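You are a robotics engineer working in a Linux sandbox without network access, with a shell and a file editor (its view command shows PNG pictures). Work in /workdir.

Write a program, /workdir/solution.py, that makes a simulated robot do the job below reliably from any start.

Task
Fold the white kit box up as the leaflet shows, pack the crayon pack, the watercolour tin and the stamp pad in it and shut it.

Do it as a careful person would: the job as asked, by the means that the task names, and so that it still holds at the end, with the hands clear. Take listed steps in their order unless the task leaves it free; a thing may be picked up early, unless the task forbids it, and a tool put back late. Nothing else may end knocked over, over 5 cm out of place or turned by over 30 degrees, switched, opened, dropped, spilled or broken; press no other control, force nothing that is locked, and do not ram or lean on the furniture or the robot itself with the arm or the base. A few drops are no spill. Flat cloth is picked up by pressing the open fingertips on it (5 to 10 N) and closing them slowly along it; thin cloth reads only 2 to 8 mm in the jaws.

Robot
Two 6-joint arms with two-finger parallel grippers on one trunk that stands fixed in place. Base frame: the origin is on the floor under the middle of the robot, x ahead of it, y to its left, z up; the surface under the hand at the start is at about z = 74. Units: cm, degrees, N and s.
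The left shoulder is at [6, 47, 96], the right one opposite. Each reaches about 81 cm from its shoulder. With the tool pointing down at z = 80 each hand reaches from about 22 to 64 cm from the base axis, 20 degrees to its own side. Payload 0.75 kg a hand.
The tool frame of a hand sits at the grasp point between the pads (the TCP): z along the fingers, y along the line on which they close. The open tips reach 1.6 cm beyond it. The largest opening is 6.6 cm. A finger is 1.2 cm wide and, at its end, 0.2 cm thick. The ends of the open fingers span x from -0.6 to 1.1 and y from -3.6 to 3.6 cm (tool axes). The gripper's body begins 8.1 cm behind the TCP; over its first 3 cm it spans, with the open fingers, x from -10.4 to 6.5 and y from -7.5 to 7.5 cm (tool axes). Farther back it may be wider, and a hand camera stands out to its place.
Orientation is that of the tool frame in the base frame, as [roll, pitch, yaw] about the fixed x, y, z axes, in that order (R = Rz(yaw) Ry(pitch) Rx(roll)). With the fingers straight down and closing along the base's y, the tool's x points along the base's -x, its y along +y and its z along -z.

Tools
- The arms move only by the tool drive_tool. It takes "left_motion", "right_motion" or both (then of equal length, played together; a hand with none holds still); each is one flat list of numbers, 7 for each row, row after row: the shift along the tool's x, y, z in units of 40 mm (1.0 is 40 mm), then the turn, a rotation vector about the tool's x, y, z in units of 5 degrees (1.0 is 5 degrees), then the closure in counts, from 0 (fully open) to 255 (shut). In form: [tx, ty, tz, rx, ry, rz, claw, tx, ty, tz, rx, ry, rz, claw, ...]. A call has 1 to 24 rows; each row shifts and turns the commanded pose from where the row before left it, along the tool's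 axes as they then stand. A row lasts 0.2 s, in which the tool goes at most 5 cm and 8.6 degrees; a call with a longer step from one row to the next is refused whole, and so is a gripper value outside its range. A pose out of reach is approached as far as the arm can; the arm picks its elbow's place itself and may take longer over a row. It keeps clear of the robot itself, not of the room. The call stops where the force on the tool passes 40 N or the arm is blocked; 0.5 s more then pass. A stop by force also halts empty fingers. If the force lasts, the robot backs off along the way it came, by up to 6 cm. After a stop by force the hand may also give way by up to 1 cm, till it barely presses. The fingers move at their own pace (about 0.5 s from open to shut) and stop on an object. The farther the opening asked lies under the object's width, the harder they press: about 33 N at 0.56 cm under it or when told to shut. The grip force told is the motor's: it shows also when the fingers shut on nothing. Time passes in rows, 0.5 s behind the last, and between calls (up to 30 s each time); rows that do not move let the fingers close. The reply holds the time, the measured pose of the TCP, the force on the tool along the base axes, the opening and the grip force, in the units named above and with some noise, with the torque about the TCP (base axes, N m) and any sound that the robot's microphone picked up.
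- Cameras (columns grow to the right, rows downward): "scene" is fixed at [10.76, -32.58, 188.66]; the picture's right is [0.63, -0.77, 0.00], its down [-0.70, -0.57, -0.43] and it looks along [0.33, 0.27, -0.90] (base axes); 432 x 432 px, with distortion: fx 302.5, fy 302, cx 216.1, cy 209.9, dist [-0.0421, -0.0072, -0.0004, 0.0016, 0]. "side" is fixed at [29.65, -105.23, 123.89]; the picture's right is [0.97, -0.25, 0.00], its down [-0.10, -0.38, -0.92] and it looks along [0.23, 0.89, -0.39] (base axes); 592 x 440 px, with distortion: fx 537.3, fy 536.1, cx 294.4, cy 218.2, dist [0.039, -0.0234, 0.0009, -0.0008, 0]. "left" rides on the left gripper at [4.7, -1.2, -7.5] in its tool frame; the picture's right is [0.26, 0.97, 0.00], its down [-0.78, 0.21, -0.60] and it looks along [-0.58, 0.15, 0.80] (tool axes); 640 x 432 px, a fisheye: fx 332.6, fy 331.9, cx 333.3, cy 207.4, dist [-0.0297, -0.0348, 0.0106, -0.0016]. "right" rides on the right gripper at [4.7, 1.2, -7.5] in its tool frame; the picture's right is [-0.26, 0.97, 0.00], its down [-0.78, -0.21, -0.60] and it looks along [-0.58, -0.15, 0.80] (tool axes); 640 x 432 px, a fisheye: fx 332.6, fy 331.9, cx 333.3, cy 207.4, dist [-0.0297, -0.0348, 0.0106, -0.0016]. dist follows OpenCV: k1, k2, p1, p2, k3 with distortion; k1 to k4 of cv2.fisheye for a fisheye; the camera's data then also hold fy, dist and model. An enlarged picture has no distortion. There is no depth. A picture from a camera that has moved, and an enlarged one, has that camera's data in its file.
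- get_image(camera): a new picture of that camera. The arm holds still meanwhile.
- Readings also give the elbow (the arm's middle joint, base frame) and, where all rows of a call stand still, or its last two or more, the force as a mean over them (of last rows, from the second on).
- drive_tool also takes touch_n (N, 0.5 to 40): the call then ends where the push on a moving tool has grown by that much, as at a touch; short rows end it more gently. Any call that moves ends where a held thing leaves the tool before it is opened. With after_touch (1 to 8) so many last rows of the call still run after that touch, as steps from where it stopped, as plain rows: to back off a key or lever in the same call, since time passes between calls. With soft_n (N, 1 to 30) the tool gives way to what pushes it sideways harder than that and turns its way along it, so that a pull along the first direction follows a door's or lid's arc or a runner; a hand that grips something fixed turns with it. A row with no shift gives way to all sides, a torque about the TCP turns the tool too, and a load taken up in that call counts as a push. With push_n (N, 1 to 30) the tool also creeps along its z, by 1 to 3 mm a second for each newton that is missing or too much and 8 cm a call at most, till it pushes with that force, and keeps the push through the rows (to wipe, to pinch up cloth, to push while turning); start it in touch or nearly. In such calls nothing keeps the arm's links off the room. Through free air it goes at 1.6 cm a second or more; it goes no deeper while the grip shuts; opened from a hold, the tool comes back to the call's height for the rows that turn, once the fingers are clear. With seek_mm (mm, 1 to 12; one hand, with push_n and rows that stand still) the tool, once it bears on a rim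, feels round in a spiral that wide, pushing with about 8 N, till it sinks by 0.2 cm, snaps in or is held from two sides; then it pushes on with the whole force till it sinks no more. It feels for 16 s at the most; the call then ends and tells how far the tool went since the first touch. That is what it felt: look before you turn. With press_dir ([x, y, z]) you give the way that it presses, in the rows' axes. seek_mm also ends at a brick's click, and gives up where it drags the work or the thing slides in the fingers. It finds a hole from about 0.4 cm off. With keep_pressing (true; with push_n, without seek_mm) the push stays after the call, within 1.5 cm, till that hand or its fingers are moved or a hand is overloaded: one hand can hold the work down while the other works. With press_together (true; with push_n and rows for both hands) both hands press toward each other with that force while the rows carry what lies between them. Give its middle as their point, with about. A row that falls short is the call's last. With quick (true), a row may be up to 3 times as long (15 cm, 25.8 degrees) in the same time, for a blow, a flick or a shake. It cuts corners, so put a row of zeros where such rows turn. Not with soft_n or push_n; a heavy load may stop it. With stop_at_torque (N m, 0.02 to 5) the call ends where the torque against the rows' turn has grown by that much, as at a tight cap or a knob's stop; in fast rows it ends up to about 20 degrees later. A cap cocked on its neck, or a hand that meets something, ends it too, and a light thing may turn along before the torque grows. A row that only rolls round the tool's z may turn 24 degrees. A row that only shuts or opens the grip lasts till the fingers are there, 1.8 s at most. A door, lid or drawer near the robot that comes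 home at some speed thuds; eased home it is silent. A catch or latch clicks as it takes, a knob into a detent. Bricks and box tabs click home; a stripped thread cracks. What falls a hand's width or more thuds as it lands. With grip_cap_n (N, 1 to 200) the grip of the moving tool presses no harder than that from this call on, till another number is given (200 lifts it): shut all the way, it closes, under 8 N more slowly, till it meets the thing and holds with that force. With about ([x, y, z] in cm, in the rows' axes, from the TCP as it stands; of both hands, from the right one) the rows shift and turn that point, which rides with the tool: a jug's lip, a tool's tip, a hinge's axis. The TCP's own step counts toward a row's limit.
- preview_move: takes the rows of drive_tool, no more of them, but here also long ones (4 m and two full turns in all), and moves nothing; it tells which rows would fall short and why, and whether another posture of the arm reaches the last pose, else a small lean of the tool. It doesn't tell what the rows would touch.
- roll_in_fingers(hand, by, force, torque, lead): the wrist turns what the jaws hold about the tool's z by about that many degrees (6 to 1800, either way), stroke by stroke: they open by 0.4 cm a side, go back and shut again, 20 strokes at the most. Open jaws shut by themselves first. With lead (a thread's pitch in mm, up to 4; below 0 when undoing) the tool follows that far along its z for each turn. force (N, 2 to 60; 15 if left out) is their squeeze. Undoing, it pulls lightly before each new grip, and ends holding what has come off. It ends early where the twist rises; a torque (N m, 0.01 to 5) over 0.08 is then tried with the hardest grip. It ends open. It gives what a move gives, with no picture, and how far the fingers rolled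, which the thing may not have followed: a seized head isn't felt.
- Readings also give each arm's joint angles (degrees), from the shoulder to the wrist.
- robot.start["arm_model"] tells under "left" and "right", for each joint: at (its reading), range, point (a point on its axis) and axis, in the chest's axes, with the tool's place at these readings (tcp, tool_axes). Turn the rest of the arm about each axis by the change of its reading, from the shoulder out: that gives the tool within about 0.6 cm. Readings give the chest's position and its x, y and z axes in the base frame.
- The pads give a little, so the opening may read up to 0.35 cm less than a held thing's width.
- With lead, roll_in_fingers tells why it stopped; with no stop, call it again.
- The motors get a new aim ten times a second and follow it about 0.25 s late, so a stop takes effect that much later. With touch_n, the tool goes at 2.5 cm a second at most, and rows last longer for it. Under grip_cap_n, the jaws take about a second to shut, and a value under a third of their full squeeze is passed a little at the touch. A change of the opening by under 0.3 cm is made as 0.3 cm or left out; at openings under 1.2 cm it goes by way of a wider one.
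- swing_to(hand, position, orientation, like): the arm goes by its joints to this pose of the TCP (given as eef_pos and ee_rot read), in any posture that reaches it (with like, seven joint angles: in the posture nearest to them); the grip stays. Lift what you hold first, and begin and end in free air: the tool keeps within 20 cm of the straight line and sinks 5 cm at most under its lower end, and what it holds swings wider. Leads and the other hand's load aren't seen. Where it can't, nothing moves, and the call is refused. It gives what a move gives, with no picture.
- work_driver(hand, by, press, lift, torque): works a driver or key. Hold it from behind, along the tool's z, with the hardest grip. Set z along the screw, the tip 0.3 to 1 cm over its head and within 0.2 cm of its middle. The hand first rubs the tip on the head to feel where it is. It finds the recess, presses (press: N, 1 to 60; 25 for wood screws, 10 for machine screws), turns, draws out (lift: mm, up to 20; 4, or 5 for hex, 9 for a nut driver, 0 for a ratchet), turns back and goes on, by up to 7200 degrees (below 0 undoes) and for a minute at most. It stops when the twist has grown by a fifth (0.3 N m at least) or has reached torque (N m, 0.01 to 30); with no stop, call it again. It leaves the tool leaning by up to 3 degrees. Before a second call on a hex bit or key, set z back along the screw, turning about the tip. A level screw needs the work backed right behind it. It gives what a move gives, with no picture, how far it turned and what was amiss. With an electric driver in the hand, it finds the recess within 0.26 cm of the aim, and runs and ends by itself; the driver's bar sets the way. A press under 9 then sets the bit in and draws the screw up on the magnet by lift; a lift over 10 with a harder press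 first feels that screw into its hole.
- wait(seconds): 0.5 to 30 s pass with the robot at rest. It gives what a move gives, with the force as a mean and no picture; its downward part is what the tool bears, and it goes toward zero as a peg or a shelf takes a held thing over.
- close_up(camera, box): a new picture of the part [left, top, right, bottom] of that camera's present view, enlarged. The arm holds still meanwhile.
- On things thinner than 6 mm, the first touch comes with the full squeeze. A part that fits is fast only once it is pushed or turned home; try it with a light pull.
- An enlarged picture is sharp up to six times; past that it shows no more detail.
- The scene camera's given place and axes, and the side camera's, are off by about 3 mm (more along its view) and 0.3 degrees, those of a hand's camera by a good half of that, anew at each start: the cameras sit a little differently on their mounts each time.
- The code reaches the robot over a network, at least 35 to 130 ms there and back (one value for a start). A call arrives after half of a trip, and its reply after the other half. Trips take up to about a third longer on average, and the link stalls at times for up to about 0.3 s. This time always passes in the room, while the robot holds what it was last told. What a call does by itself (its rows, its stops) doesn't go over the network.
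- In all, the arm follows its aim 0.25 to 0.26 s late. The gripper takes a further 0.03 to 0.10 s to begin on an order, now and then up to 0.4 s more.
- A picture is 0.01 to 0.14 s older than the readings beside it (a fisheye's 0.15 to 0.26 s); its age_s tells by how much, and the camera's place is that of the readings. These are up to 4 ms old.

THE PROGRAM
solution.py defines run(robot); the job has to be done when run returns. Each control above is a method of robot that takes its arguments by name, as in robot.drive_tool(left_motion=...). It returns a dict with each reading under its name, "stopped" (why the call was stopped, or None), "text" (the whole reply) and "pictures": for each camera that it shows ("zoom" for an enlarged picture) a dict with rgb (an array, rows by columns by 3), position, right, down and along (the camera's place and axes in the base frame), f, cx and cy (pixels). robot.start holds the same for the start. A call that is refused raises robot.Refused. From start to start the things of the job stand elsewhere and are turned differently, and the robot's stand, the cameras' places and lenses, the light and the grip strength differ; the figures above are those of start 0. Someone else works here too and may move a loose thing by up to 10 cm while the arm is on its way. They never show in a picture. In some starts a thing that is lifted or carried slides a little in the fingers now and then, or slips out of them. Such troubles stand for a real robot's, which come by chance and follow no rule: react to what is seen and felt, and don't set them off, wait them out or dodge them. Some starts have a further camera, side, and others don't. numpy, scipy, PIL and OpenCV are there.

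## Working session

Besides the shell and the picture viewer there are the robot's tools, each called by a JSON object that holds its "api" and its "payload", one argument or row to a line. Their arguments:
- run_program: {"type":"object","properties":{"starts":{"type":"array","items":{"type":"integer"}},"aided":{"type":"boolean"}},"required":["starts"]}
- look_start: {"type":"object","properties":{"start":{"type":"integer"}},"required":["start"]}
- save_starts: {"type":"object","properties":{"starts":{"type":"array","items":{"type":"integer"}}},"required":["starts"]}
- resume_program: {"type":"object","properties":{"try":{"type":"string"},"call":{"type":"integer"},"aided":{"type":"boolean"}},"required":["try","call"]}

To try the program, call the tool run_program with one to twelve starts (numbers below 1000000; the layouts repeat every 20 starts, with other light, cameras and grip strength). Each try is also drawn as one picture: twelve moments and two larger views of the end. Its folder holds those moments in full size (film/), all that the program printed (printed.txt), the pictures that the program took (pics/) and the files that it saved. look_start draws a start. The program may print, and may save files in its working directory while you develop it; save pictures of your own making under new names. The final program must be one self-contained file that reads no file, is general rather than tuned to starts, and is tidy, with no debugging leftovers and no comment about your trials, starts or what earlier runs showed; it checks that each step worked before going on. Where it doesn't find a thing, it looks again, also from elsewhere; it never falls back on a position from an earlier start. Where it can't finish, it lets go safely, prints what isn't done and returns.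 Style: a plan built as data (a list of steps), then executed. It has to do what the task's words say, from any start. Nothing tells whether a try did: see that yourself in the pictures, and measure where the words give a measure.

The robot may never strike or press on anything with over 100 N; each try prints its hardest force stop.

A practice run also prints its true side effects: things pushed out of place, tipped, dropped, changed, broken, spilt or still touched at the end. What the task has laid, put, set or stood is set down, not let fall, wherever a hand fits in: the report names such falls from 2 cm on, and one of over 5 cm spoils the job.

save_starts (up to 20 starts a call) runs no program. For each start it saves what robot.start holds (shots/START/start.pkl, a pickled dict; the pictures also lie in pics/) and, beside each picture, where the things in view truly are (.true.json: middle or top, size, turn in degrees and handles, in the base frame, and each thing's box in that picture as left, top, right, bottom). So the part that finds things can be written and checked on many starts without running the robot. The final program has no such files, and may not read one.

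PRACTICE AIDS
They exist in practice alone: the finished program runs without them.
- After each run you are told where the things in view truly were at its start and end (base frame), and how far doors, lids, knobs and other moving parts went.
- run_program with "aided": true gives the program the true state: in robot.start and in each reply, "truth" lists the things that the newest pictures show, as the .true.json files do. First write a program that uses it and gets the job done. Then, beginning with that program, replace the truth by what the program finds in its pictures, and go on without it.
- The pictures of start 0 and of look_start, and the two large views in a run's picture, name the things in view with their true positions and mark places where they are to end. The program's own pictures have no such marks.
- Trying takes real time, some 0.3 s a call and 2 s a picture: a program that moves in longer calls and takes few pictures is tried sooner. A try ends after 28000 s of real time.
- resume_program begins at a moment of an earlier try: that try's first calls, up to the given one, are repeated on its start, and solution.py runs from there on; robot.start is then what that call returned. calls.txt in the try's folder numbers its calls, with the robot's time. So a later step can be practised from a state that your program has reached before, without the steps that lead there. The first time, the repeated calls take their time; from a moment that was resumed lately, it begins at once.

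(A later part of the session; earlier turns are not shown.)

```bash
cd /workdir; cat src/a_geometry.py src/b_box.py
```

```text
"""Fold the kit box, pack the three goods in it and shut it.

Lengths are in cm, angles in degrees, forces in N. The file holds, in this order: the geometry
of the robot and of the box, the vision, the arm control, the steps and the plan.
"""
import itertools
import re
from collections import namedtuple
from functools import lru_cache

import cv2
import numpy as np
from scipy.spatial import ConvexHull
from scipy.spatial.transform import Rotation


class Setback(Exception):
    """A step did not go as planned; the hands let go and it is tried afresh."""


# ---------------------------------------------------------------- basic geometry

X, Y, Z = np.eye(3)
TABLE = 74.0
LEFT, RIGHT = HANDS = ("left", "right")


def unit(vector):
    return np.asarray(vector, float) / np.linalg.norm(vector)


def from_rotvec(radians):
    return cv2.Rodrigues(np.asarray(radians, float))[0]


def to_rotvec(matrix):
    return Rotation.from_matrix(matrix).as_rotvec()


def rot(axis, degrees):
    return from_rotvec(unit(axis) * np.radians(degrees))


def wrap(degrees):
    return (degrees + 180) % 360 - 180


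def angle_between(first, second):
    return np.degrees(np.linalg.norm(to_rotvec(first.T @ second)))


def corners(xs, ys, zs):
    return np.array(list(itertools.product(xs, ys, zs)), float)


def along(start, end, spacing):
    """Points from start to end, both included, at most `spacing` apart."""
    return np.linspace(start, end, int(np.linalg.norm(np.subtract(end, start)) / spacing) + 2)


# ---------------------------------------------------------------- the robot

OPEN = 6.6
TIP = np.array([0.3, 0.0, 1.6])
SHOULDER = {LEFT: np.array([6.0, 47.0, 96.0]), RIGHT: np.array([6.0, -47.0, 96.0])}
MIRROR = {LEFT: -1, RIGHT: 1}
UPPER_ARM, ELBOW_BEND, FOREARM, HAND = 30.594, 11.31, 30.0, 20.0
JOINT_MIN = np.array([-175, -104, 2, -175, -105, -175])
JOINT_MAX = np.array([175, 70, 178, 175, 126, 175])
FINGER = np.vstack([corners([-0.2, 0.85], [0, 0.2], [1.6]), corners([-2.6, 1.9], [0, 1.9], [-3.2]),
                    corners([3.1], [0.4, 2.7], [-5.0, -6.5]), corners([-3.7], [0, 2.7], [-6.5, -8.2]),
                    corners([1.5], [0, 2.7], [-8.2])])


class Pose(namedtuple("Pose", "p R opening")):
    """Place and axes of a tool, and the opening of its jaws."""

    @property
    def tip(self):
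        return self.p + self.R @ TIP

    def shifted(self, by):
        return self._replace(p=self.p + by)

    def backed(self, distance):
        return self.shifted(-distance * self.R[:, 2])

    def opened(self, opening):
        return self._replace(opening=opening)

    def toward(self, other, share):
        turn = from_rotvec(to_rotvec(self.R.T @ other.R) * share)
        return Pose(self.p + (other.p - self.p) * share, self.R @ turn,
                    self.opening + (other.opening - self.opening) * share)


def tool_at(point, axes, opening=0.0, spot=TIP):
    """The pose that puts a spot of the tool, by default the fingertips' middle, at a point."""
    return Pose(np.asarray(point, float) - axes @ spot, axes, opening)


def tool_axes(pointing, closing):
    z = unit(pointing)
    y = unit(closing - z * (closing @ z))
    return np.column_stack([np.cross(y, z), y, z])


def aim(heading, dip, roll=0):
    """Axes of a tool pointing `dip` below a heading; at roll 0 its jaws close level."""
    return rot(Z, heading) @ rot(Y, 90 + dip) @ rot(Z, roll)


def forward(hand, q):
    """TCP, tool axes, wrist and elbow at the six joint angles q."""
    sign = MIRROR[hand]
    waist = rot(Z, sign * q[0])
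    elbow = SHOULDER[hand] + waist @ rot(Y, q[1] + ELBOW_BEND)[:, 2] * UPPER_ARM
    forearm = waist @ rot(Y, q[1] + q[2])
    wrist = elbow + forearm[:, 2] * FOREARM
    axes = forearm @ rot(Z, sign * q[3]) @ rot(Y, q[4]) @ rot(Z, sign * q[5])
    return wrist + axes[:, 2] * HAND, axes, wrist, elbow


def postures(hand, pose):
    """The two sets of joint angles that give a pose (none beyond reach), limits not heeded."""
    sign = MIRROR[hand]
    wrist = pose.p - pose.R[:, 2] * HAND - SHOULDER[hand]
    cosine = (wrist @ wrist - UPPER_ARM ** 2 - FOREARM ** 2) / (2 * UPPER_ARM * FOREARM)
    if cosine > 1:
        return []
    bend = np.arccos(cosine)
    lean = (np.arctan2(np.hypot(wrist[0], wrist[1]), wrist[2])
            - np.arctan2(FOREARM * np.sin(bend), UPPER_ARM + FOREARM * np.cos(bend)))
    heading, lean, bend = np.degrees([np.arctan2(wrist[1], wrist[0]), lean, bend])
    m = (rot(Z, heading) @ rot(Y, lean + bend)).T @ pose.R
    roll, pitch, spin = np.degrees([np.arctan2(m[1, 2], m[0, 2]), np.arccos(np.clip(m[2, 2], -1, 1)),
                                    np.arctan2(m[2, 1], -m[2, 0])])
    arm = [sign * heading, lean - ELBOW_BEND, bend + ELBOW_BEND]
    return [np.array(arm + [sign * roll, pitch, sign * spin]),
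            np.array(arm + [wrap(sign * roll + 180), -pitch, wrap(sign * spin + 180)])]


def follow(hand, way, q):
    """Joint angles along a way that is begun near q, or None where it is out of reach."""
    track = []
    for pose in way:
        choices = [q + wrap(choice - q) for choice in postures(hand, pose) if choice[4] * q[4] > 0]
        if not choices:
            return None
        q = choices[0]
        track.append(q)
    return np.array(track)


def jacobian(hand, q):
    """Metres that the TCP goes for each radian of each joint."""
    here = forward(hand, q)[0]
    return np.column_stack([forward(hand, q + step)[0] - here for step in np.eye(6) * 0.01]) / np.radians(1)


Solid = namedtuple("Solid", "planes points")


def solid(vertices):
    hull = ConvexHull(vertices)
    edges = {tuple(sorted(pair)) for face in hull.simplices for pair in itertools.combinations(face, 2)}
    points = np.vstack([along(vertices[a], vertices[b], 1.2) for a, b in edges])
    return Solid(np.unique(hull.equations.round(4), axis=0), np.unique(points.round(1), axis=0))


@lru_cache(maxsize=None)
def hand_solids(hand, opening):
    """Convex parts of a hand in its tool frame: the two fingers, then the body and the cameras."""
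    finger = FINGER + [0, opening / 2, 0]
    camera = 1.2 * MIRROR[hand]
    return [solid(part) for part in (
        finger, finger * [1, -1, 1],
        corners([-3.2, 1.6], [-7.5, 7.5], [-7.2, -10.6]),
        corners([-3.2, 3.2], [-3.0, 3.0], [-10.6, -23.0]),
        corners([-11.2, -6.3], [-2.2, 2.2], [-9.8, -14.0]),
        corners([3.9, 6.4], [camera - 1.1, camera + 1.1], [-7.2, -9.6]))]


WHOLE_HAND, BODY_ONLY = slice(None), slice(2, None)


def hand_points(hand, pose, parts=WHOLE_HAND):
    solids = hand_solids(hand, round(pose.opening * 4) / 4)[parts]
    return np.vstack([part.points for part in solids]) @ pose.R.T + pose.p


def hand_gap(hand, pose, points, parts=WHOLE_HAND):
    """About how far the nearest of some points is from a hand; negative inside it."""
    local = (points - pose.p) @ pose.R
    return min((local @ part.planes[:, :3].T + part.planes[:, 3]).max(1).min()
               for part in hand_solids(hand, round(pose.opening * 4) / 4)[parts])


def forearm_points(hand, pose):
    choices = postures(hand, pose)
    return along(*forward(hand, choices[0])[2:], 3.0) if choices else pose.p[None]


def arms_gap(poses):
    """Room between the two arms."""
    gaps = []
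    for hand, other in (HANDS, HANDS[::-1]):
        gaps.append(hand_gap(hand, poses[hand], hand_points(other, poses[other])))
        gaps.append(hand_gap(hand, poses[hand], forearm_points(other, poses[other])) - 3.0)
    return min(gaps)


# Lower and upper corners of the space that hands and box stay out of: the robot's stand, and
# the back and the left end of the table, where other things are kept.
STAND = ([-40, -70, 81.5], [18, 70, 83.3])
BACK_OF_TABLE = [([64, -18, 70], [95, 22, 85]), ([64, -60, 70], [95, -17, 98])]
LEFT_END = ([26, 21, 70], [66, 45, 76.6])
KEEP_OUT = [STAND, *BACK_OF_TABLE, LEFT_END]


def room_gap(points, zones=KEEP_OUT):
    return min(np.maximum(low - points, points - high).max(1).min() for low, high in zones)


# ---------------------------------------------------------------- the box
# The flat blank has axes u and v: the base lies at the origin, the front wall toward +v, the lid
# toward -v, the "near" side toward -u. Every other panel hangs on its parent by a crease.

CARD = 0.27
Panel = namedtuple("Panel", "parent pivot axis outline")


def mirrored(half):
    return half + [(-u, v) for u, v in half[::-1]]


def blank_panels():
    panels = {
        "base": Panel(None, (0, 0), (1, 0), mirrored([(9.4, -8.15), (9.4, 8.15)])),
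        "front": Panel("base", (0, 8.15), (1, 0), mirrored([(9.4, 8.15), (9.4, 13.46)])),
        "top": Panel("front", (0, 13.46), (1, 0), mirrored([(9.1, 13.46), (9.1, 14.12)])),
        "inner": Panel("top", (0, 14.12), (1, 0), mirrored([(9.1, 14.12), (8.9, 19.1)])),
        "back": Panel("base", (0, -8.15), (-1, 0), mirrored([(9.3, -8.15), (9.3, -13.47)])),
        "lid": Panel("back", (0, -13.47), (-1, 0), mirrored([(8.95, -13.47), (8.95, -28.75)])),
        "flap": Panel("lid", (0, -28.75), (-1, 0), mirrored([(8.6, -28.75), (7.3, -33.4)]))}
    side = [(9.4, -7.85), (14.72, -7.85), (14.72, 7.85), (9.4, 7.85)]
    ear = [(9.65, 7.82), (14.6, 7.82), (14.6, 11.7), (13.5, 13.7), (9.65, 13.7)]
    wing = [(8.95, -14.1), (11.6, -15.6), (13.55, -19.0), (13.55, -26.5), (8.95, -28.1)]
    for name, s in (("near", -1), ("far", 1)):
        panels[name] = Panel("base", (9.4 * s, 0), (0, -s), [(u * s, v) for u, v in side])
        for end, t in (("front", 1), ("back", -1)):
            panels[f"{name} {end} ear"] = Panel(name, (0, 7.82 * t), (t, 0), [(u * s, v * t) for u, v in ear])
        panels[f"{name} wing"] = Panel("lid", (8.95 * s, 0), (0, -s), [(u * s, v) for u, v in wing])
    return panels


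PANELS = blank_panels()
CREASES = list(PANELS)[1:]
EARS = [name for name in PANELS if name.endswith("ear")]
WINGS = ["near wing", "far wing"]


def side_of(panel):
    return -1 if panel.startswith("near") else 1


def spread_over(outline):
    """Points on the border and over the face of a flat outline."""
    ring = np.array(outline, np.float32)
    points = [p for a, b in zip(ring, np.roll(ring, -1, 0)) for p in along(a, b, 1.0)[:-1]]
    grid = itertools.product(*(np.arange(low + 0.9, high, 1.8) for low, high in zip(ring.min(0), ring.max(0))))
    points += [p for p in grid if cv2.pointPolygonTest(ring, (float(p[0]), float(p[1])), False) > 0]
    return np.array([(u, v, 0.0) for u, v in points])


PANEL_POINTS = {name: spread_over(panel.outline) for name, panel in PANELS.items()}


class Box:
    """A state of the box: middle and axes of its base, and the angle of every crease."""

    def __init__(self, middle, axes, angles=None):
        self.middle, self.axes = np.array(middle, float), axes
        self.angles = {**dict.fromkeys(CREASES, 0.0), **(angles or {})}
        self.frames = {"base": (axes, self.middle)}

    def __call__(self, u, v, z=0.0):
        return self.point("base", u, v, z)

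    @property
    def heading(self):
        return np.degrees(np.arctan2(self.axes[1, 0], self.axes[0, 0]))

    @property
    def place(self):
        return self.middle[0], self.middle[1], self.heading

    def frame(self, name):
        """Axes and origin that take flat coordinates on a panel into the room."""
        if name not in self.frames:
            panel = PANELS[name]
            axes, origin = self.frame(panel.parent)
            turn, pivot = rot([*panel.axis, 0], self.angles[name]), np.array([*panel.pivot, 0.0])
            self.frames[name] = axes @ turn, origin + axes @ (pivot - turn @ pivot)
        return self.frames[name]

    def point(self, name, u, v, z=0.0):
        axes, origin = self.frame(name)
        return origin + axes @ [u, v, z]

    def local(self, point, name="base"):
        axes, origin = self.frame(name)
        return (point - origin) @ axes

    def direction(self, u, v, z=0.0):
        return self.axes @ [u, v, z]

    def points(self, names=PANELS):
        return np.vstack([PANEL_POINTS[name] @ self.frame(name)[0].T + self.frame(name)[1] for name in names])

    def folded(self, angles=None, **more):
        return Box(self.middle, self.axes, {**self.angles, **(angles or {}), **more})

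    def placed(self, x, y, heading, lift=0.0):
        return Box([x, y, TABLE + CARD / 2 + lift], rot(Z, heading), self.angles)

    def turned(self, axis, degrees, about):
        turn = rot(axis, degrees)
        return Box(about + turn @ (self.middle - about), turn @ self.axes, self.angles)

    def toward(self, other, share):
        turn = from_rotvec(to_rotvec(other.axes @ self.axes.T) * share)
        return Box(self.middle + (other.middle - self.middle) * share, turn @ self.axes,
                   {name: angle + (other.angles[name] - angle) * share for name, angle in self.angles.items()})

    def until(self, other, count):
        """The states that lead from this one to another."""
        return [self.toward(other, (i + 1) / count) for i in range(count)]


FLAT = Box([0, 0, TABLE + CARD / 2], np.eye(3))
```

```bash
cd /workdir; cat src/d_arms.py
```

```text
# ---------------------------------------------------------------- the arms

STIFFNESS = np.array([0.75, 4.0, 4.2, 2.0, 3.0, 2.0])  # N m for each degree that a joint trails
PARKED = {LEFT: tool_at([31, 31, 95], aim(-35, 72), 4.0), RIGHT: tool_at([30, -33, 97], aim(30, 72), 4.0)}


def other_hand(hand):
    return LEFT if hand == RIGHT else RIGHT


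def play_limits(q):
    """How far each joint's aim must lead, moving backward and forward, to overcome its friction."""
    shoulder = np.interp(q[1], [-10, 20, 60], [1.65, 2.35, 2.7])
    return np.array([-0.18, -shoulder, -0.85, -0.2, -0.3, -0.2]), np.array([0.22, 0.0, 0.0, 0.2, 0.2, 0.2])


def track_ease(track):
    """How well a track of joint angles keeps off the limits and the singular postures; 1 is ample."""
    if track is None:
        return -9.0
    return min(np.minimum(track - JOINT_MIN, JOINT_MAX - track).min() / 10, (np.abs(track[:, 4]).min() - 4) / 18,
               (track[:, 2].min() - ELBOW_BEND - 8) / 15)


def best_posture(hand, way):
    """The ease of a way and the joint angles at its start from which it is easiest."""
    options = [(min(track_ease(follow(hand, way, q)), 1.3) - 0.25 * (q[4] < 0), q) for q in postures(hand, way[0])]
    return max(options, key=lambda option: option[0], default=(-9.0, None))


def way_ease(hand, way, boxes=(), zones=KEEP_OUT):
    """How comfortable a way is, given the box's state at each of its poses; 1 is ample, 0 too tight."""
    ease = best_posture(hand, way)[0]
    if ease > -1:
        ease = min(ease, *(room_gap(hand_points(hand, pose), zones) / 1.5 for pose in way),
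                   *(hand_points(hand, pose, BODY_ONLY)[:, 2].min() - TABLE for pose in way),
                   *(hand_gap(hand, pose, box.points(), BODY_ONLY) for pose, box in zip(way, boxes)))
    return ease


class Arm:
    """What is asked of one arm, and what has been sent to get it there."""

    def __init__(self, hand):
        self.hand = hand
        self.q = np.zeros(6)       # the joint readings that are wanted
        self.opening = OPEN
        self.error = np.zeros(6)   # true joint angles less their readings, as its camera tells
        self.force = np.zeros(3)   # the force that the tool is to press with
        self.strain = np.zeros(6)  # the wanted angles plus the deflection that gives this force
        self.play = np.zeros(6)
        self.sent = None

    @property
    def pose(self):
        return Pose(*forward(self.hand, self.q + self.error)[:2], self.opening)

    def row(self, q, opening):
        """The row of drive_tool that brings the readings to q in spite of friction and load."""
        strain = q + jacobian(self.hand, q).T @ self.force / STIFFNESS if self.force.any() else q
        self.play = np.clip(self.play + 5 * (strain - self.strain), *play_limits(q))
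        self.q, self.opening, self.strain = q, opening, strain
        place, axes = forward(self.hand, strain + self.play)[:2]
        shift, turn = self.sent.R.T @ (place - self.sent.p), to_rotvec(self.sent.R.T @ axes)
        share = min(1.0, 4.9 / (np.linalg.norm(shift) + 1e-9), np.radians(8.5) / (np.linalg.norm(turn) + 1e-9))
        self.sent = self.sent.toward(Pose(place, axes, opening), share)
        return [*(shift * share / 4), *(np.degrees(turn) * share / 5), 255 * (1 - np.clip(opening / OPEN, 0, 1))]


class Arms:
    """Moves the hands through true poses and keeps the robot's latest readings."""

    def __init__(self, robot):
        self.robot, self.readings = robot, robot.start
        self.arm = {hand: Arm(hand) for hand in HANDS}
        self.clicks = 0
        for hand in HANDS:
            self.arm[hand].opening = self.width(hand)
            self.accept_readings(hand)

    def call(self, tool, **arguments):
        try:
            self.readings = getattr(self.robot, tool)(**arguments)
        except self.robot.Refused as refusal:
            raise Setback(f"{tool} was refused: {refusal}") from refusal
        self.clicks += str(self.readings.get("heard")).count("click")
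        return self.readings

    def pose(self, hand):
        return self.arm[hand].pose

    def width(self, hand):
        return self.readings[f"{hand}_width"]

    def read_pose(self, hand):
        axes = Rotation.from_euler("xyz", self.readings[f"{hand}_ee_rot"], degrees=True).as_matrix()
        return Pose(np.array(self.readings[f"{hand}_eef_pos"]), axes, self.width(hand))

    def read_joints(self, hand):
        q = np.delete(self.readings[f"{hand}_joint angles"], 2)
        exact = follow(hand, [self.read_pose(hand)], q) if abs(q[4]) > 8 else None
        return q if exact is None else exact[0]

    def reached(self, hand):
        """The true pose that the readings stand for."""
        return Pose(*forward(hand, self.read_joints(hand) + self.arm[hand].error)[:2], self.width(hand))

    def accept_readings(self, hand):
        """Go on from where the arm is, as the robot does after a stop."""
        arm = self.arm[hand]
        arm.q = arm.strain = self.read_joints(hand)
        arm.sent, arm.play, arm.force = self.read_pose(hand), np.zeros(6), np.zeros(3)

    def play(self, tracks, **options):
        """Send tracks of (joint readings, opening) to one arm or, in step, to both."""
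        while any(tracks.values()):
            rows = {f"{hand}_motion": [float(x) for q, opening in track[:24] for x in self.arm[hand].row(q, opening)]
                    for hand, track in tracks.items()}
            reply = self.call("drive_tool", **rows, **options)
            stopped, done = reply["stopped"] or "", 24
            if "held thing left" in stopped:
                # A springy panel gives this report too, so the steps judge by the jaws' width.
                row = re.search(r"row (\d+)", stopped)
                count = len(next(iter(tracks.values())))
                done = min(int(row.group(1)) - 1 if row else 23, count - 1)
                for hand, arm in self.arm.items():
                    arm.sent = self.read_pose(hand)
                    tracks.setdefault(hand, [(arm.q, arm.opening)] * count)
            elif stopped:
                for hand in HANDS:
                    self.accept_readings(hand)
                raise Setback(stopped.split("(the readings")[0])
            elif any(float(cm) > 1.5 for cm in re.findall(r"short by ([\d.]+) cm", reply["text"])):
                for hand in tracks:
                    self.accept_readings(hand)
                raise Setback("a pose is out of reach")
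            tracks = {hand: track[done:] for hand, track in tracks.items()}

    def move(self, ways, pace=2.8, **options):
        """Take one hand, or both in step, through lists of poses, `pace` cm in each row."""
        tracks = {hand: [] for hand in ways}
        last = {hand: self.pose(hand) for hand in ways}
        joints = {hand: self.arm[hand].q + self.arm[hand].error for hand in ways}
        for goals in zip(*ways.values()):
            goals = dict(zip(ways, goals))
            length = max(max(np.linalg.norm(goal.p - last[hand].p) / pace,
                             angle_between(last[hand].R, goal.R) / min(6.0, 3 * pace)) for hand, goal in goals.items())
            count = max(1, int(np.ceil(length - 1e-3)))
            for count in (count, 2 * count, 4 * count):
                legs = {hand: [last[hand].toward(goal, (i + 1) / count) for i in range(count)]
                        for hand, goal in goals.items()}
                angles = {hand: follow(hand, leg, joints[hand]) for hand, leg in legs.items()}
                if any(q is None or (q < JOINT_MIN).any() or (q > JOINT_MAX).any() for q in angles.values()):
                    raise Setback("a way is beyond the arm's joints")
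                if max(np.abs(np.diff([joints[hand], *q], axis=0)).max() for hand, q in angles.items()) < 18:
                    break
            for hand, leg in legs.items():
                tracks[hand] += [(q - self.arm[hand].error, pose.opening) for q, pose in zip(angles[hand], leg)]
                last[hand], joints[hand] = leg[-1], angles[hand][-1]
        self.play(tracks, **options)

    def go(self, hand, *way, **options):
        self.move({hand: way}, **options)

    def settle(self, goals):
        """Bring free hands to their poses, and make good what the readings show to be missing."""
        self.move({hand: [goal] for hand, goal in goals.items()}, pace=2.0)
        missing = {hand: goal.tip - self.reached(hand).tip for hand, goal in goals.items()}
        if max(np.linalg.norm(miss) for miss in missing.values()) > 0.25:
            self.move({hand: [goals[hand].shifted(np.clip(miss, -1, 1))] for hand, miss in missing.items()})

    def jaws(self, hands, opening, **options):
        self.play({hand: [(self.arm[hand].q, opening)] * 2 for hand in hands}, **options)

    def wait(self, seconds):
        self.call("wait", seconds=seconds)

    def bear(self, forces):
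        """Press down with these forces from the height at which the tools now stand."""
        ways = {}
        for hand, force in forces.items():
            self.arm[hand].force = -Z * force
            ways[hand] = [self.pose(hand).shifted(Z * (self.reached(hand).tip - self.pose(hand).tip)[2])]
        self.move(ways)

    def press(self, goals, force):
        """Land with the fingertips at the goals and keep pressing down there."""
        self.move({hand: [goal.shifted(Z * 1.5)] for hand, goal in goals.items()})
        self.move({hand: [goal] for hand, goal in goals.items()}, pace=0.8)
        for _ in range(4):
            before = [self.reached(hand).tip[2] for hand in goals]
            self.bear(dict.fromkeys(goals, force))
            if max(height - self.reached(hand).tip[2] for hand, height in zip(goals, before)) < 0.15:
                break

    def lift(self, hands, height):
        """Stop pressing and rise straight up."""
        for hand in hands:
            self.arm[hand].force = np.zeros(3)
        self.move({hand: [self.reached(hand).opened(self.arm[hand].opening).shifted(Z * up) for up in (0.2, height)]
                   for hand in hands}, pace=2.0)

    def swing(self, hand, q):
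        """Go to the joint readings q by swing_to, which also fixes the commanded pose outright."""
        arm = self.arm[hand]
        place, axes = forward(hand, q)[:2]
        reply = self.call("swing_to", hand=hand, position=place.tolist(), like=np.insert(q, 2, 0).tolist(),
                          orientation=Rotation.from_matrix(axes).as_euler("xyz", degrees=True).tolist())
        self.accept_readings(hand)
        if reply["stopped"]:
            raise Setback(reply["stopped"])
        arm.sent, arm.play = Pose(place, axes, arm.opening), np.clip(q - arm.q, *play_limits(q))

    def free_gap(self, hand, pose, cloud):
        """Room round a travelling hand: to the table, the keep-out zones, the box and the other arm."""
        points = hand_points(hand, pose)
        return min(room_gap(points), points[:, 2].min() - TABLE, hand_gap(hand, pose, cloud),
                   arms_gap({hand: pose, other_hand(hand): self.pose(other_hand(hand))}) - 1.5)

    def travel(self, hand, goal, box, q=None):
        """Go through free air to a pose, by the joints, over the box if need be."""
        arm, cloud = self.arm[hand], box.points()
        start = arm.q + arm.error
        q = best_posture(hand, [goal])[1] if q is None else q
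        if q is None:
            raise Setback("a pose is out of reach")
        if start[4] * q[4] < 0:
            high = PARKED[hand].shifted(Z * 8)
            before, after = postures(hand, high)[::1 if start[4] > 0 else -1]
            before, after = (np.clip(joints, JOINT_MIN + 40, JOINT_MAX - 40) for joints in (before, after))
            self.travel(hand, Pose(*forward(hand, before)[:2], goal.opening), box, before)
            self.swing(hand, after)
            start = arm.q + arm.error
        here = arm.pose
        needed = min(2.5, *(self.free_gap(hand, pose.opened(goal.opening), cloud) - 0.3 for pose in (here, goal)))
        best = (-99, None)
        for rise, back in ((0, 0), (5, 0), (5, 4), (10, 0), (10, 4), (16, 0), (16, 4), (24, 0)):
            top = max(here.p[2], goal.p[2]) + rise
            vias = [follow(hand, [pose.backed(back).shifted(Z * min(top - pose.p[2], rise + 8))], joints)
                    for pose, joints in ((here, start), (goal, q))] if rise else []
            stops = [start, *(via[0] for via in vias if track_ease(via) > 0), q]
            track = np.vstack([np.linspace(a, b, 2 + int(max(
                np.abs(b - a).sum() / 11, np.abs(b - a).max() / 5.5,
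                np.linalg.norm(forward(hand, a)[0] - forward(hand, b)[0]) / 2.6)))[1:] for a, b in zip(stops, stops[1:])])
            gap = min(self.free_gap(hand, Pose(*forward(hand, joints)[:2], goal.opening), cloud) for joints in track[::2])
            best = max(best, (gap, track), key=lambda option: option[0])
            if gap >= needed:
                break
        if best[0] < min(needed, 0.0) - 0.5:
            raise Setback(f"no free way for the {hand} hand")
        self.play({hand: [(joints - arm.error, goal.opening) for joints in best[1]]})

    def park(self, hand, box):
        if np.linalg.norm(self.pose(hand).p - PARKED[hand].p) > 3 or angle_between(self.pose(hand).R, PARKED[hand].R) > 20:
            self.travel(hand, PARKED[hand], box)
            self.swing(hand, self.arm[hand].q)
```

```bash
cd /workdir; cat dev/steps.py dev/chain.py dev/lid.py
```

```text
from ctl import *
def tilt(G,s,psi,u=14.0): return G.moved(rot(G.d(0,1,0),-s*psi),G(-u*s,0))
def place(m,x,y,th,dz=0,**a): g=M.flat(x,y,th,**{**m.a,**a}); g.o[2]+=dz; return g
def between(a,b,f):
    R=Rot.from_rotvec(Rot.from_matrix(b.B@a.B.T).as_rotvec()*f).as_matrix()
    return M(a.o+(b.o-a.o)*f,R@a.B,{k:a.a.get(k,0)+(b.a.get(k,0)-a.a.get(k,0))*f for k in {*a.a,*b.a}})
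def span(a,b,n): return [between(a,b,(i+1)/n) for i in range(n)]
PARK={'left':at([32,24,96],aim(-70,65,-90),0),'right':at([30,-30,96],aim(30,60,-90),0)}
def let_go(c,h,m=None,g=110,d=6,park=True):
    grip(c,h,g); back(c,h,d)
    if park: travel(c,h,PARK[h],m)
def take(c,h,m,k,uv,out,skew=0,cam=-1,g=60,d=6.0):
    p,R,_=pinch(m,k,uv,out,g,skew,cam)
    travel(c,h,(p-R[:,2]*d,R,g),m); shift(c,h,p-R[:,2]*d-c.meas(h)[0]); c.image(h)
    e=c.cmd[h][0]-(p-R[:,2]*d); c.go(**{h:[(p+e,R,g)]},v=2)
    e=p-c.meas(h)[0]
    if np.abs(e).max()>0.3: shift(c,h,e)
    grip(c,h,255)
def prebend(c,m):
    G=place(m,41,-6,10,0.3,front=0,top=55,inner=55,back=0,lid=0,flap=0)
    m=carry(c,'left',m,span(m,G.w(top=35,inner=35),2)+[G],k='inner',v=2,w=6)
    c.wait(3); m=c.look('prebent',m); where(c,'left',m,'inner'); c.zoom('side',m(0,12,3),12)
    m=carry(c,'left',m,[place(m,41,-6,10,top=35,inner=35)],k='inner',v=2,w=6)
    let_go(c,'left',park=False); return c.look('rest',m.w(top=30,inner=30))
def wall(c,m,k,G,psi,skew,fold,end):
    s=1 if k=='F' else -1
    take(c,'left',m,'inner',(6*s,15.7),(0,1)); m=c.look('handle',m); where(c,'left',m,'inner')
    G=place(m,*G)
    m=carry(c,'left',m,[tilt(between(m,G,f),s,psi*f) for f in(0.25,0.5,0.75,1)],k='inner',v=2.5,w=6)
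    m=c.look('tilted',m); where(c,'left',m,'inner'); c.zoom('scene',m(0,0),26)
    take(c,'right',m,k,(11*s,-1),(s,0),skew,g=0,d=6.5); m=c.look('both',m); where(c,'right',m,k)
    let_go(c,'left',m); m=c.look('right only',m)
    E=place(m,*fold,0.3)
    m=carry(c,'right',m,[tilt(between(G,E,f),s,psi*(1-f),9.4+4*(s>0)).w(**{k:90*f**0.8}) for f in np.linspace(0,1,9)[1:]],k=k,v=2.5,w=6)
    m=c.look('90',m); where(c,'right',m,k)
    m=carry(c,'right',m,span(m,E.w(**{k:140}),4),k=k,v=2.5,w=6)
    c.wait(3); m=c.look('140',m); where(c,'right',m,k); c.zoom('side',m(0,0,3),15)
    m=carry(c,'right',m,span(m,E.w(**{k:90}),3)+span(E.w(**{k:90}),place(m,*end,0.2,**{k:84}),2),k=k,v=2.5,w=6)
    let_go(c,'right',m); m=c.look('rest',m); c.zoom('scene',m(0,0),26); return m
def near(c,m): return wall(c,m,'N',(41,-6,10),38,5,(39,-17,0),(40.5,-13,10))
def far(c,m): return wall(c,m,'F',(40.5,-13,10),68,-17,(34.5,-20,30),(36,-4,20))
def ear(m,k,g,cam,skew=0,d=0):
    s=1 if k[0]=='F' else -1; t=1 if k[1]=='f' else -1
    p,R,g=pinch(m,k,(12.3*s,11.6*t),(s,0),g,skew*s*t,cam); return p-R[:,2]*d,R,g
def carry2(c,ks,m0,ms,**kw):
    """both hands carry their panels through the states ms, in step"""
    H={h:((c.cmd[h][0]-m0.T(k)[1])@m0.T(k)[0],m0.T(k)[0].T@c.cmd[h][1]) for h,k in ks.items()}
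    c.go(**{h:[(m.T(k)[1]+m.T(k)[0]@H[h][0],m.T(k)[0]@H[h][1]) for m in ms] for h,k in ks.items()},v=4.9,w=8.5,**kw); return ms[-1]
def ears(c,m,spec,G,end,top=140):
    ks={h:s[0] for h,s in spec.items()}; G=place(m,*G)
    for h,(k,cam,skew) in spec.items():
        q=branch(h,[ear(x,k,0,cam,skew) for x in [m]+span(m,G.w(**{k:top}),8)])
        T=ear(m,k,60,cam,skew,6); travel(c,h,T,m,q); shift(c,h,T[0]-c.meas(h)[0]); c.image(h)
    both(c,{h:(c.cmd[h][0]+c.cmd[h][1][:,2]*6,c.cmd[h][1]) for h in spec},v=2)
    both(c,{h:(c.cmd[h][0]+ear(m,k,60,cam,skew)[0]-c.meas(h)[0],c.cmd[h][1]) for h,(k,cam,skew) in spec.items()})
    both(c,{h:(*c.cmd[h],255) for h in spec},n=3); m1=c.look('ears held',m)
    for h in ks: where(c,h,m1,ks[h])
    A=lambda a:{k:a for k in ks.values()}
    m=carry2(c,ks,m,span(m,G.w(**A(top)),24)); c.wait(3); m1=c.look('ears over',m); c.zoom('scene',m(0,0),22); c.zoom('side',m(0,0,3),15)
    for h in ks: where(c,h,m1,ks[h])
    m=carry2(c,ks,m,span(m,G.w(**A(84)),9)+span(G.w(**A(84)),place(m,*end,**A(84)),9))
    both(c,{h:(*c.cmd[h],150) for h in spec},n=3)
    both(c,{h:(c.cmd[h][0]-c.cmd[h][1][:,2]*6,c.cmd[h][1]) for h in spec})
    for h in ks: travel(c,h,PARK[h],m)
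    m=c.look('rest',m); c.zoom('scene',m(0,0),22); return m
def ears1(c,m): return ears(c,m,{'left':('Ff',-1,10),'right':('Nb',1,0)},(35,1,26),(35.5,1.5,-16))
def ears2(c,m): return ears(c,m,{'left':('Nf',-1,-5),'right':('Fb',1,5)},(36.5,-7.4,-21),(38,-6,0))
def hold(c,m,uv=(0,-3)):
    R=aim(m.th+75,64,180); P=m(*uv,0.15)
    travel(c,'right',at(P+Z*9,R,255),m); press(c,{'right':(P,R,TIP)},lag=1.25); c.show('right')
def straddle(m,e,w,v,z,u=0):
    zt=m.d(0,-np.cos(np.radians(e)),-np.sin(np.radians(e))); n=m.d(0,-np.sin(np.radians(e)),np.cos(np.radians(e)))
    return at(m(u,v,z)+n*w/2,frame(zt,-n),255*(1-w/6.6))
def front(c,m):
    hold(c,m); m=c.look('held',m)
    take(c,'left',m,'inner',(0,16),(0,1)); m1=c.look('handle',m); where(c,'left',m1,'inner')
    m=carry(c,'left',m,span(m,m.w(front=45,inner=45),4),k='inner',v=2,w=6); c.look('45',m)
    m=carry(c,'left',m,span(m,m.w(front=88,inner=15),4),k='inner',v=2,w=6); c.wait(2); m1=c.look('88',m); where(c,'left',m1,'inner'); c.zoom('side',m(0,8,4),10)
    let_go(c,'left',park=False,d=5); m=c.look('rest',m.w(front=52,inner=40)); c.zoom('side',m(0,8,4),10); return m
def roll0(c,m):
    T=straddle(m,40,6.6,17,3.2); travel(c,'left',T,m); shift(c,'left',T[0]-c.meas('left')[0]); e=c.cmd['left'][0]-T[0]
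    for a in[(40,6.6,12,3.2),(40,6.6,9.3,3.2),(65,5,9.2,3.1),(90,3.4,9,2.6),(90,2,8.7,2)]:
        p,R,g=straddle(m,*a); c.go(left=[(p+e,R,g)],v=1.5,w=5); m1=c.look(str(a),m); where(c,'left',m1,'base'); c.zoom('side',m(0,8,4),10)
    lift(c,['right'],10); grip(c,'left',255); m=c.look('squeezed',m); c.zoom('side',m(0,8,4),10)
    let_go(c,'left',park=False,g=120); m=c.look('rest',m);  c.zoom('side',m(0,8,4),10); return m
def slide(c,m,G,h='right',k='N',cam=-1):
    s=1 if k=='F' else -1
    take(c,h,m,k,(12*s,0),(s,0),cam=cam)
    m=carry(c,h,m,span(m,place(m,*G,0.1),6),k=k,v=2.5,w=6); let_go(c,h,m,park=False); return c.look('slid',m)
def ramp(*keys,n=6): return [tuple(np.array(a)+(np.array(b)-np.array(a))*(i+1)/n) for a,b in zip(keys,keys[1:]) for i in range(n)]
def upright(c,m,k='N',v=-3,skew=25,cam=-1,a=94):
    s=1 if k=='F' else -1
    take(c,'right',m,k,(11.6*s,v),(s,0),skew,cam); m1=c.look('wall held',m); where(c,'right',m1,k)
    carry(c,'right',m,[m.w(**{k:a})],k=k,v=1.5,w=5); m=c.look('upright',m.w(**{k:90})); where(c,'right',m,k); return m
def roll1(c,m,u=-2):
    T=straddle(m,40,6.6,17,3.0,u); travel(c,'left',T,m); shift(c,'left',T[0]-c.meas('left')[0]); e=c.cmd['left'][0]-T[0]
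    for a in[(40,6.6,9.5,3.0),(40,6.6,7.9,3.0),(55,5.5,7.9,3.0),(70,4.6,7.9,2.8),(90,3.4,8.0,2.4),(90,2,8.1,1.8)]:
        p,R,g=straddle(m,*a,u)
        ok=c.go(left=[(p+e,R,g)],v=1.5,w=5); m1=c.look(str(a),m); where(c,'left',m1,'base'); c.zoom('side',m(0,8,4),10)
        if not ok and 'held thing' not in c.r['stopped']: return
    grip(c,'right',110); grip(c,'left',255); m=c.look('squeezed',m); c.zoom('side',m(0,8,4),10); c.image('right')
    let_go(c,'left',park=False,g=120); m=c.look('rest',m);  c.zoom('side',m(0,8,4),10); return m
def finger(m,e,w,v,z,u=0):
    n=np.array([np.sin(np.radians(e)),-np.cos(np.radians(e))])*w; return straddle(m,e,w,v+n[0],z+n[1],u)
def roll(c,m,dv=0,dz=0,pics=True):
    T=finger(m,40,6.6,13.5+dv,7.8+dz); travel(c,'left',T,m); shift(c,'left',T[0]-c.meas('left')[0]); e=c.cmd['left'][0]-T[0]
    for E,w,v,z in[(40,6.6,6.05,7.5),(45,5.2,5.6,6.05),(52,4.3,5.7,4.85),(62,3.3,6,3.6),(75,2.1,6.55,2.5)]:
        p,R,g=finger(m,E,w,v+dv,z+dz)
        ok=c.go(left=[(p+e,R,g)],v=1.5,w=5); m1=c.look(str(E),m); t=m1.loc(c.tip('left')+c.meas('left')[1][:,1]*np.array([[-.5],[.5]])*c.r['left_width']); print('   B,A',np.round(t[:,1:],1).ravel(),c.r['left_force'])
        if pics: c.image('right')
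        if not ok: return
    shift(c,'right',[0,-3,5]); grip(c,'left',255); m=c.look('squeezed',m); print(c.r['text'][-200:]); c.zoom('side',m(0,8,4),10)
    let_go(c,'left',park=False,g=120); m=c.look('rest',m);  c.zoom('side',m(0,8,4),10); return m
def roll(c,m,dv=0,dz=0,path=None):
    T=finger(m,55,6.6,14+dv,7.7+dz); travel(c,'left',T,m); shift(c,'left',T[0]-c.meas('left')[0]); e=c.cmd['left'][0]-T[0]
    for E,w,v,z in path:
        p,R,g=finger(m,E,w,v+dv,z+dz)
        ok=c.go(left=[(p+e,R,g)],v=1.2,w=5); e=np.clip(c.cmd['left'][0]-c.meas('left')[0],-1,1)
        m1=c.look('',m); t=m1.loc(c.tip('left')+c.meas('left')[1][:,1]*np.array([[-.5],[.5]])*c.r['left_width']); print('   aim',v+dv,z+dz,'B,A',np.round(t[:,1:],1).ravel(),c.r['left_force'])
        if not ok: return
    shift(c,'right',[0,-3,5]); p,R,g=finger(m,82,0.8,7.4+dv,2+dz); c.go(left=[(p+e,R,g)],v=0.8,w=3); c.look('near',m)
    grip(c,'left',255); m=c.look('squeezed',m); c.zoom('side',m(0,8,4),10)
    let_go(c,'left',park=False,g=120); m=c.look('rest',m);  c.zoom('side',m(0,8,4),10); return m
PATH=[(55,6.6,7,7.7),(55,6.6,5,7.7),(58,6.6,4.5,6.9),(60,6.6,4.3,6.1),(64,6.6,4.7,4.6),(75,4.5,6,3)]
def fake(c): return type(c.robot).__name__=='Fake'
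def ang(c,tag,exp=None,keys=('front','top','inner','N','F','Nf','Ff')):
    if fake(c): return exp or c.look()
    c.image('scene'); m=from_truth(c.truth,c.fresh); print(f'[{c.n}] {tag}',np.round(m.o,1),round(m.th,1),' '.join(f'{k}={m.a[k]}' for k in keys)); return m
def gaps(c,m,h,parts=(2,3,4,5)):
    p,R=c.cmd[h]; out=min((min(np.array(pts_to_hand(m.cloud(k),h,p,R,width(c.g[h])))[list(parts)]),k) for k in PAN)
    if out[0]<1: print('  CLOSE box',h,out)
from lid import *
LOW=np.array([0.85,0,1.6])
def rep(c,h,m,off): print('     ',h,np.round(m.loc(c.tip(h,off)),1),'F',np.round(m.B.T@c.r[h+'_force']),'err',np.round(m.B.T@(c.meas(h)[0]-c.cmd[h][0]),1),c.r[h+'_width'],c.r.get('heard') or '')
def scoop(c,W):
    RL=aim(-100,55,-120); off=np.array([0.3,3.3,1.6]); E=W(-7.2,19.1,-0.14)
    c.go(left=[at([28,20,90],RL,0,off),at(E+[0,2,4],RL,0,off)])
    settle(c,'left',E+[0,1.5,1.5],RL,off,mask=(1,1,0))
    if not shift(c,'left',[0,0,72.5-c.tip('left',off)[2]],v=0.5,touch_n=8): raise RuntimeError('touch')
    shift(c,'left',[0,-3.0,0],v=0.7); shift(c,'left',[0,-1.2,2.5],v=0.7)
    p,R=c.cmd['left']; t=p+R@off; way=[]
    for f in np.linspace(0,1,7)[1:]:
        g=255*f; way.append(at(t+Z*4*f**.7+W.d(0,-1,0)*f,rot(W.d(1,0,0),-20*f)@RL,g,np.array([0.3,width(g)/2,1.6])))
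    c.go(left=way+way[-1:]*2); print('pinched',c.r['left_width'])
    lift(c,['right']); c.go(right=[PARK['right']])
    return c.look('',M([36.1,-4.2,75.7],rot(Z,25)@rot(X,6),dict(front=7,top=10,inner=11)))
def rollover(c,m):
    R=aim(m.th-100,40,0); d=3.0; u=6
    P=lambda f,t,i:m.w(front=f,top=t,inner=i).pt('inner',u,14.12+d,-0.135)
    T=at(P(*[m.a[k] for k in('front','top','inner')])+m.d(0,1.5,0),R,255,LOW); travel(c,'left',T,m); reach(c,'left',T); e=c.cmd['left'][0]-T[0]; rep(c,'left',m,LOW)
    c.go(left=[at(P(*a)+e,R,255,LOW) for a in[(50,6,58),(65,7,70),(75,8,87)]],v=1); m1=ang(c,'landed',m); rep(c,'left',m1,LOW)
    for i in range(9):
        if i<7: shift(c,'left',m.d(0,0.3,-1.0 if i<3 else -0.5),v=0.5)
        c.wait(5); m1=ang(c,'down',m); rep(c,'left',m1,LOW)
        if m1.a['front']+m1.a['top']+m1.a['inner']>203: break
    m=m.w(front=87,top=12,inner=105,N=84,F=84,Nf=90,Ff=90)
    def S(w,v,z):
        Rr=rot(m.d(0,1,0),-7)@frame(-Z,m.d(0,-1,0)); return at(m(-5.2,v+w/2,z),Rr,255*(1-w/6.6))
    lift(c,['right'],6); travel(c,'right',S(6,4.6,8),m); reach(c,'right',S(6,4.6,5.6)); e=c.cmd['right'][0]-S(6,4.6,5.6)[0]
    for a in[(5.5,4.9,3.7),(4.2,5.7,2.7),(2.6,6.7,2.1)]:
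        p,R_,g=S(*a); c.go(right=[(p+e,R_,g)],v=1); m1=ang(c,f'R {a}',m); rep(c,'right',m1,TIP)
    for i in range(8):
        grip(c,'right',255); c.wait(1); m1=ang(c,'sq',m); rep(c,'left',m1,LOW)
        if m1.a['top']>78: break
        if np.linalg.norm(c.r['left_force'])<29: shift(c,'left',m.d(0,0,-0.5),v=0.5)
        grip(c,'right',200); c.wait(4); print(c.r.get('heard')); m1=ang(c,'eased',m)
    grip(c,'right',120); shift(c,'right',m.d(0,0,8)); shift(c,'left',m.d(0,1.5,5)); shift(c,'left',m.d(0,1,5)); return c.look('rest',m.w(**TRAY))
def tray(c):
    c.zooms=False
    m=scoop(c,drag(c,M.flat(36,-4,25)))
    m=prebend(c,m); m=near(c,m); m=far(c,m); m=ears1(c,m); m=ears2(c,m)
    m=slide(c,m,(37,-2,12)); m=front(c,m); return rollover(c,m)
from steps import *
TRAY=dict(N=89,F=89,Nf=90,Ff=90,Nb=80,Fb=80,front=90,top=81,inner=98)
def rim(m,s,v=-0.5,lean=17,g=255,d=0):
    """pinch on a side wall from above, pointing toward -v by lean, big camera toward +v"""
    k='F' if s>0 else 'N'; p,R,g=pinch(m,k,(11.7*s,v),(s,0),g,lean*s,s)
    if -R[:,0]@m.d(0,1,0)<0: R2=R@rot(Z,180); p=p+R@TIP-R2@TIP; R=R2
    return p-R[:,2]*d,R,g
def tipped(m,psi,dz):
    t=m.w(back=psi).moved(rot(m.d(1,0,0),psi),m(0,-8.15)); t.o[2]+=dz; return t
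def enter(c,h,m,way,d=6,g=0,cap=None):
    p,R,_=way[0]; T=(p-R[:,2]*d,R,g); travel(c,h,T,m,branch(h,[T]+way)); shift(c,h,T[0]-c.meas(h)[0]); c.image(h)
    shift(c,h,R[:,2]*d,v=2); e=p-c.meas(h)[0]
    if np.abs(e).max()>0.3: shift(c,h,e)
    grip(c,h,255,**({"grip_cap_n":cap} if cap else {}))
    if cap: c.wait(1)
def tip(c,m,A,B):
    A=place(m,*A); B=place(m,*B,0.2,back=42); up=span(m,place(m,A.o[0],A.o[1],A.th,0.3),3)+[tipped(A,p,1.2) for p in np.linspace(10,98,12)]
    down=[tipped(between(A,B,f),p,1).w(back=max(p,42)) for f,p in[(0,p) for p in np.linspace(90,20,8)]+[(f,20-20*f) for f in np.linspace(0,1,6)]]+[B]
    enter(c,'right',m,[rim(x,-1) for x in[m]+up+down],g=60); where(c,'right',c.look('held',m),'N')
    m1=carry(c,'right',m,up,k='N'); c.wait(3); m2=c.look('tipped',m1); where(c,'right',m2,'N'); c.zoom('side',m1(0,-8,5),22)
    m=carry(c,'right',m1,down,k='N'); let_go(c,'right',m,park=False); m=c.look('rest',m); c.zoom('side',m(0,-8,5),22); return m
def hold2(c,m,d=0,uv=(2,-1),lag=2.0):
    R=aim(m.th-90+d,74,180); P=m(*uv,0.15)
    travel(c,'left',at(P+Z*8,R,255),m); press(c,{'left':(P,R,TIP)},lag=lag); c.show('left')
def fold(c,m,k,uv,out,skew,cam,top=125,rest=72):
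    ms=[m.w(**{k:a}) for a in np.linspace(0,top,16)]
    enter(c,'right',m,[pinch(x,k,uv,out,255,skew,cam) for x in ms]); where(c,'right',c.look('held',m),k)
    m1=carry(c,'right',m,ms[1:],k=k); c.wait(3); m2=c.look('over',m1); where(c,'right',m2,k); c.zoom('side',m(0,-12,8),22)
    m=carry(c,'right',m1,span(m1,m1.w(**{k:rest}),6),k=k); let_go(c,'right',m,park=False,d=5,g=60); return c.look('rest',m)
def jaws(m,s,u,n,w,skew=28):
    R,t=m.T('lid'); z=R@rot(Z,-skew*s)@np.array([-s,0,0.]); return at(m.pt('lid',u*s,-21.5+(4-u)*np.tan(np.radians(skew))*0.5,n-w/2),frame(z,R[:,2]),255*(1-w/6.6))
def crack(c,m,k):
    s=1 if k=='Fw' else -1
    T=jaws(m,s,14,3.0,5); travel(c,'right',T,m); shift(c,'right',T[0]-c.meas('right')[0]); c.image('right'); e=c.cmd['right'][0]-T[0]
    for a in[(8,3.0,5),(6.5,2.7,3.6),(4,2.2,2.4)]:
        p,R,g=jaws(m,s,*a); c.go(right=[(p+e,R,g)],v=1.5); m2=c.look(str(a),m); where(c,'right',m2,'lid')
    c.wait(3); c.zoom('side',m(0,-12,8),22)
    c.go(right=[(p+e,R,g) for p,R,g in[jaws(m,s,6,3.5,5),jaws(m,s,14,3.5,5)]],v=2); return c.look('rest',m.w(**{k:92}))
def over(m,s,psi,l0=45,l1=15,bias=0.6):
    """left pinch on a side wall while the tray is tipped back by psi"""
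    t=tipped(m,psi,0); lean=l0+(l1-l0)*psi/95; P=t(9.4*s,4.3,3.3); P=P-unit(P-m(9.4*s,-8.15))*bias*min(1,psi/30)
    R=aim(m.th-90,90-lean,0); return at(P,R,255,np.array([0.3,0,0.3]))
def sandwich(m,g=255,u=-2,lean=15,z=2.2):
    R=rot(m.d(0,1,0),-lean)@frame(-m.B[:,2],m.d(0,1,0)); return at(m(u,7.82,z),R,g)
def tip2(c,m,A,B,cap=16):
    A=place(m,*A); B=place(m,*B,0.2,back=42); up=span(m,place(m,A.o[0],A.o[1],A.th,0.2),3)+[tipped(A,p,-0.3) for p in np.linspace(8,96,12)]
    down=[tipped(between(A,B,f),p,0.3).w(back=max(p,42)) for f,p in[(0,p) for p in np.linspace(90,20,8)]+[(f,20-20*f) for f in np.linspace(0,1,6)]]+[B]
    enter(c,'right',m,[sandwich(x) for x in[m]+up+down],g=60,cap=cap); where(c,'right',ang(c,'held',m),'base')
    m1=carry(c,'right',m,up[:8],k='base'); m2=c.look('half',m1); where(c,'right',m2,'base')
    m1=carry(c,'right',m1,up[8:],k='base'); c.wait(3); m2=c.look('tipped',m1); where(c,'right',m2,'base'); c.zoom('side',m1(0,-8,5),22)
    m=carry(c,'right',m1,down,k='base'); grip(c,'right',80,grip_cap_n=200); back(c,'right',6); m=ang(c,'rest',m,('top','inner','back','lid')); c.zoom('side',m(0,-8,5),22); return m
```

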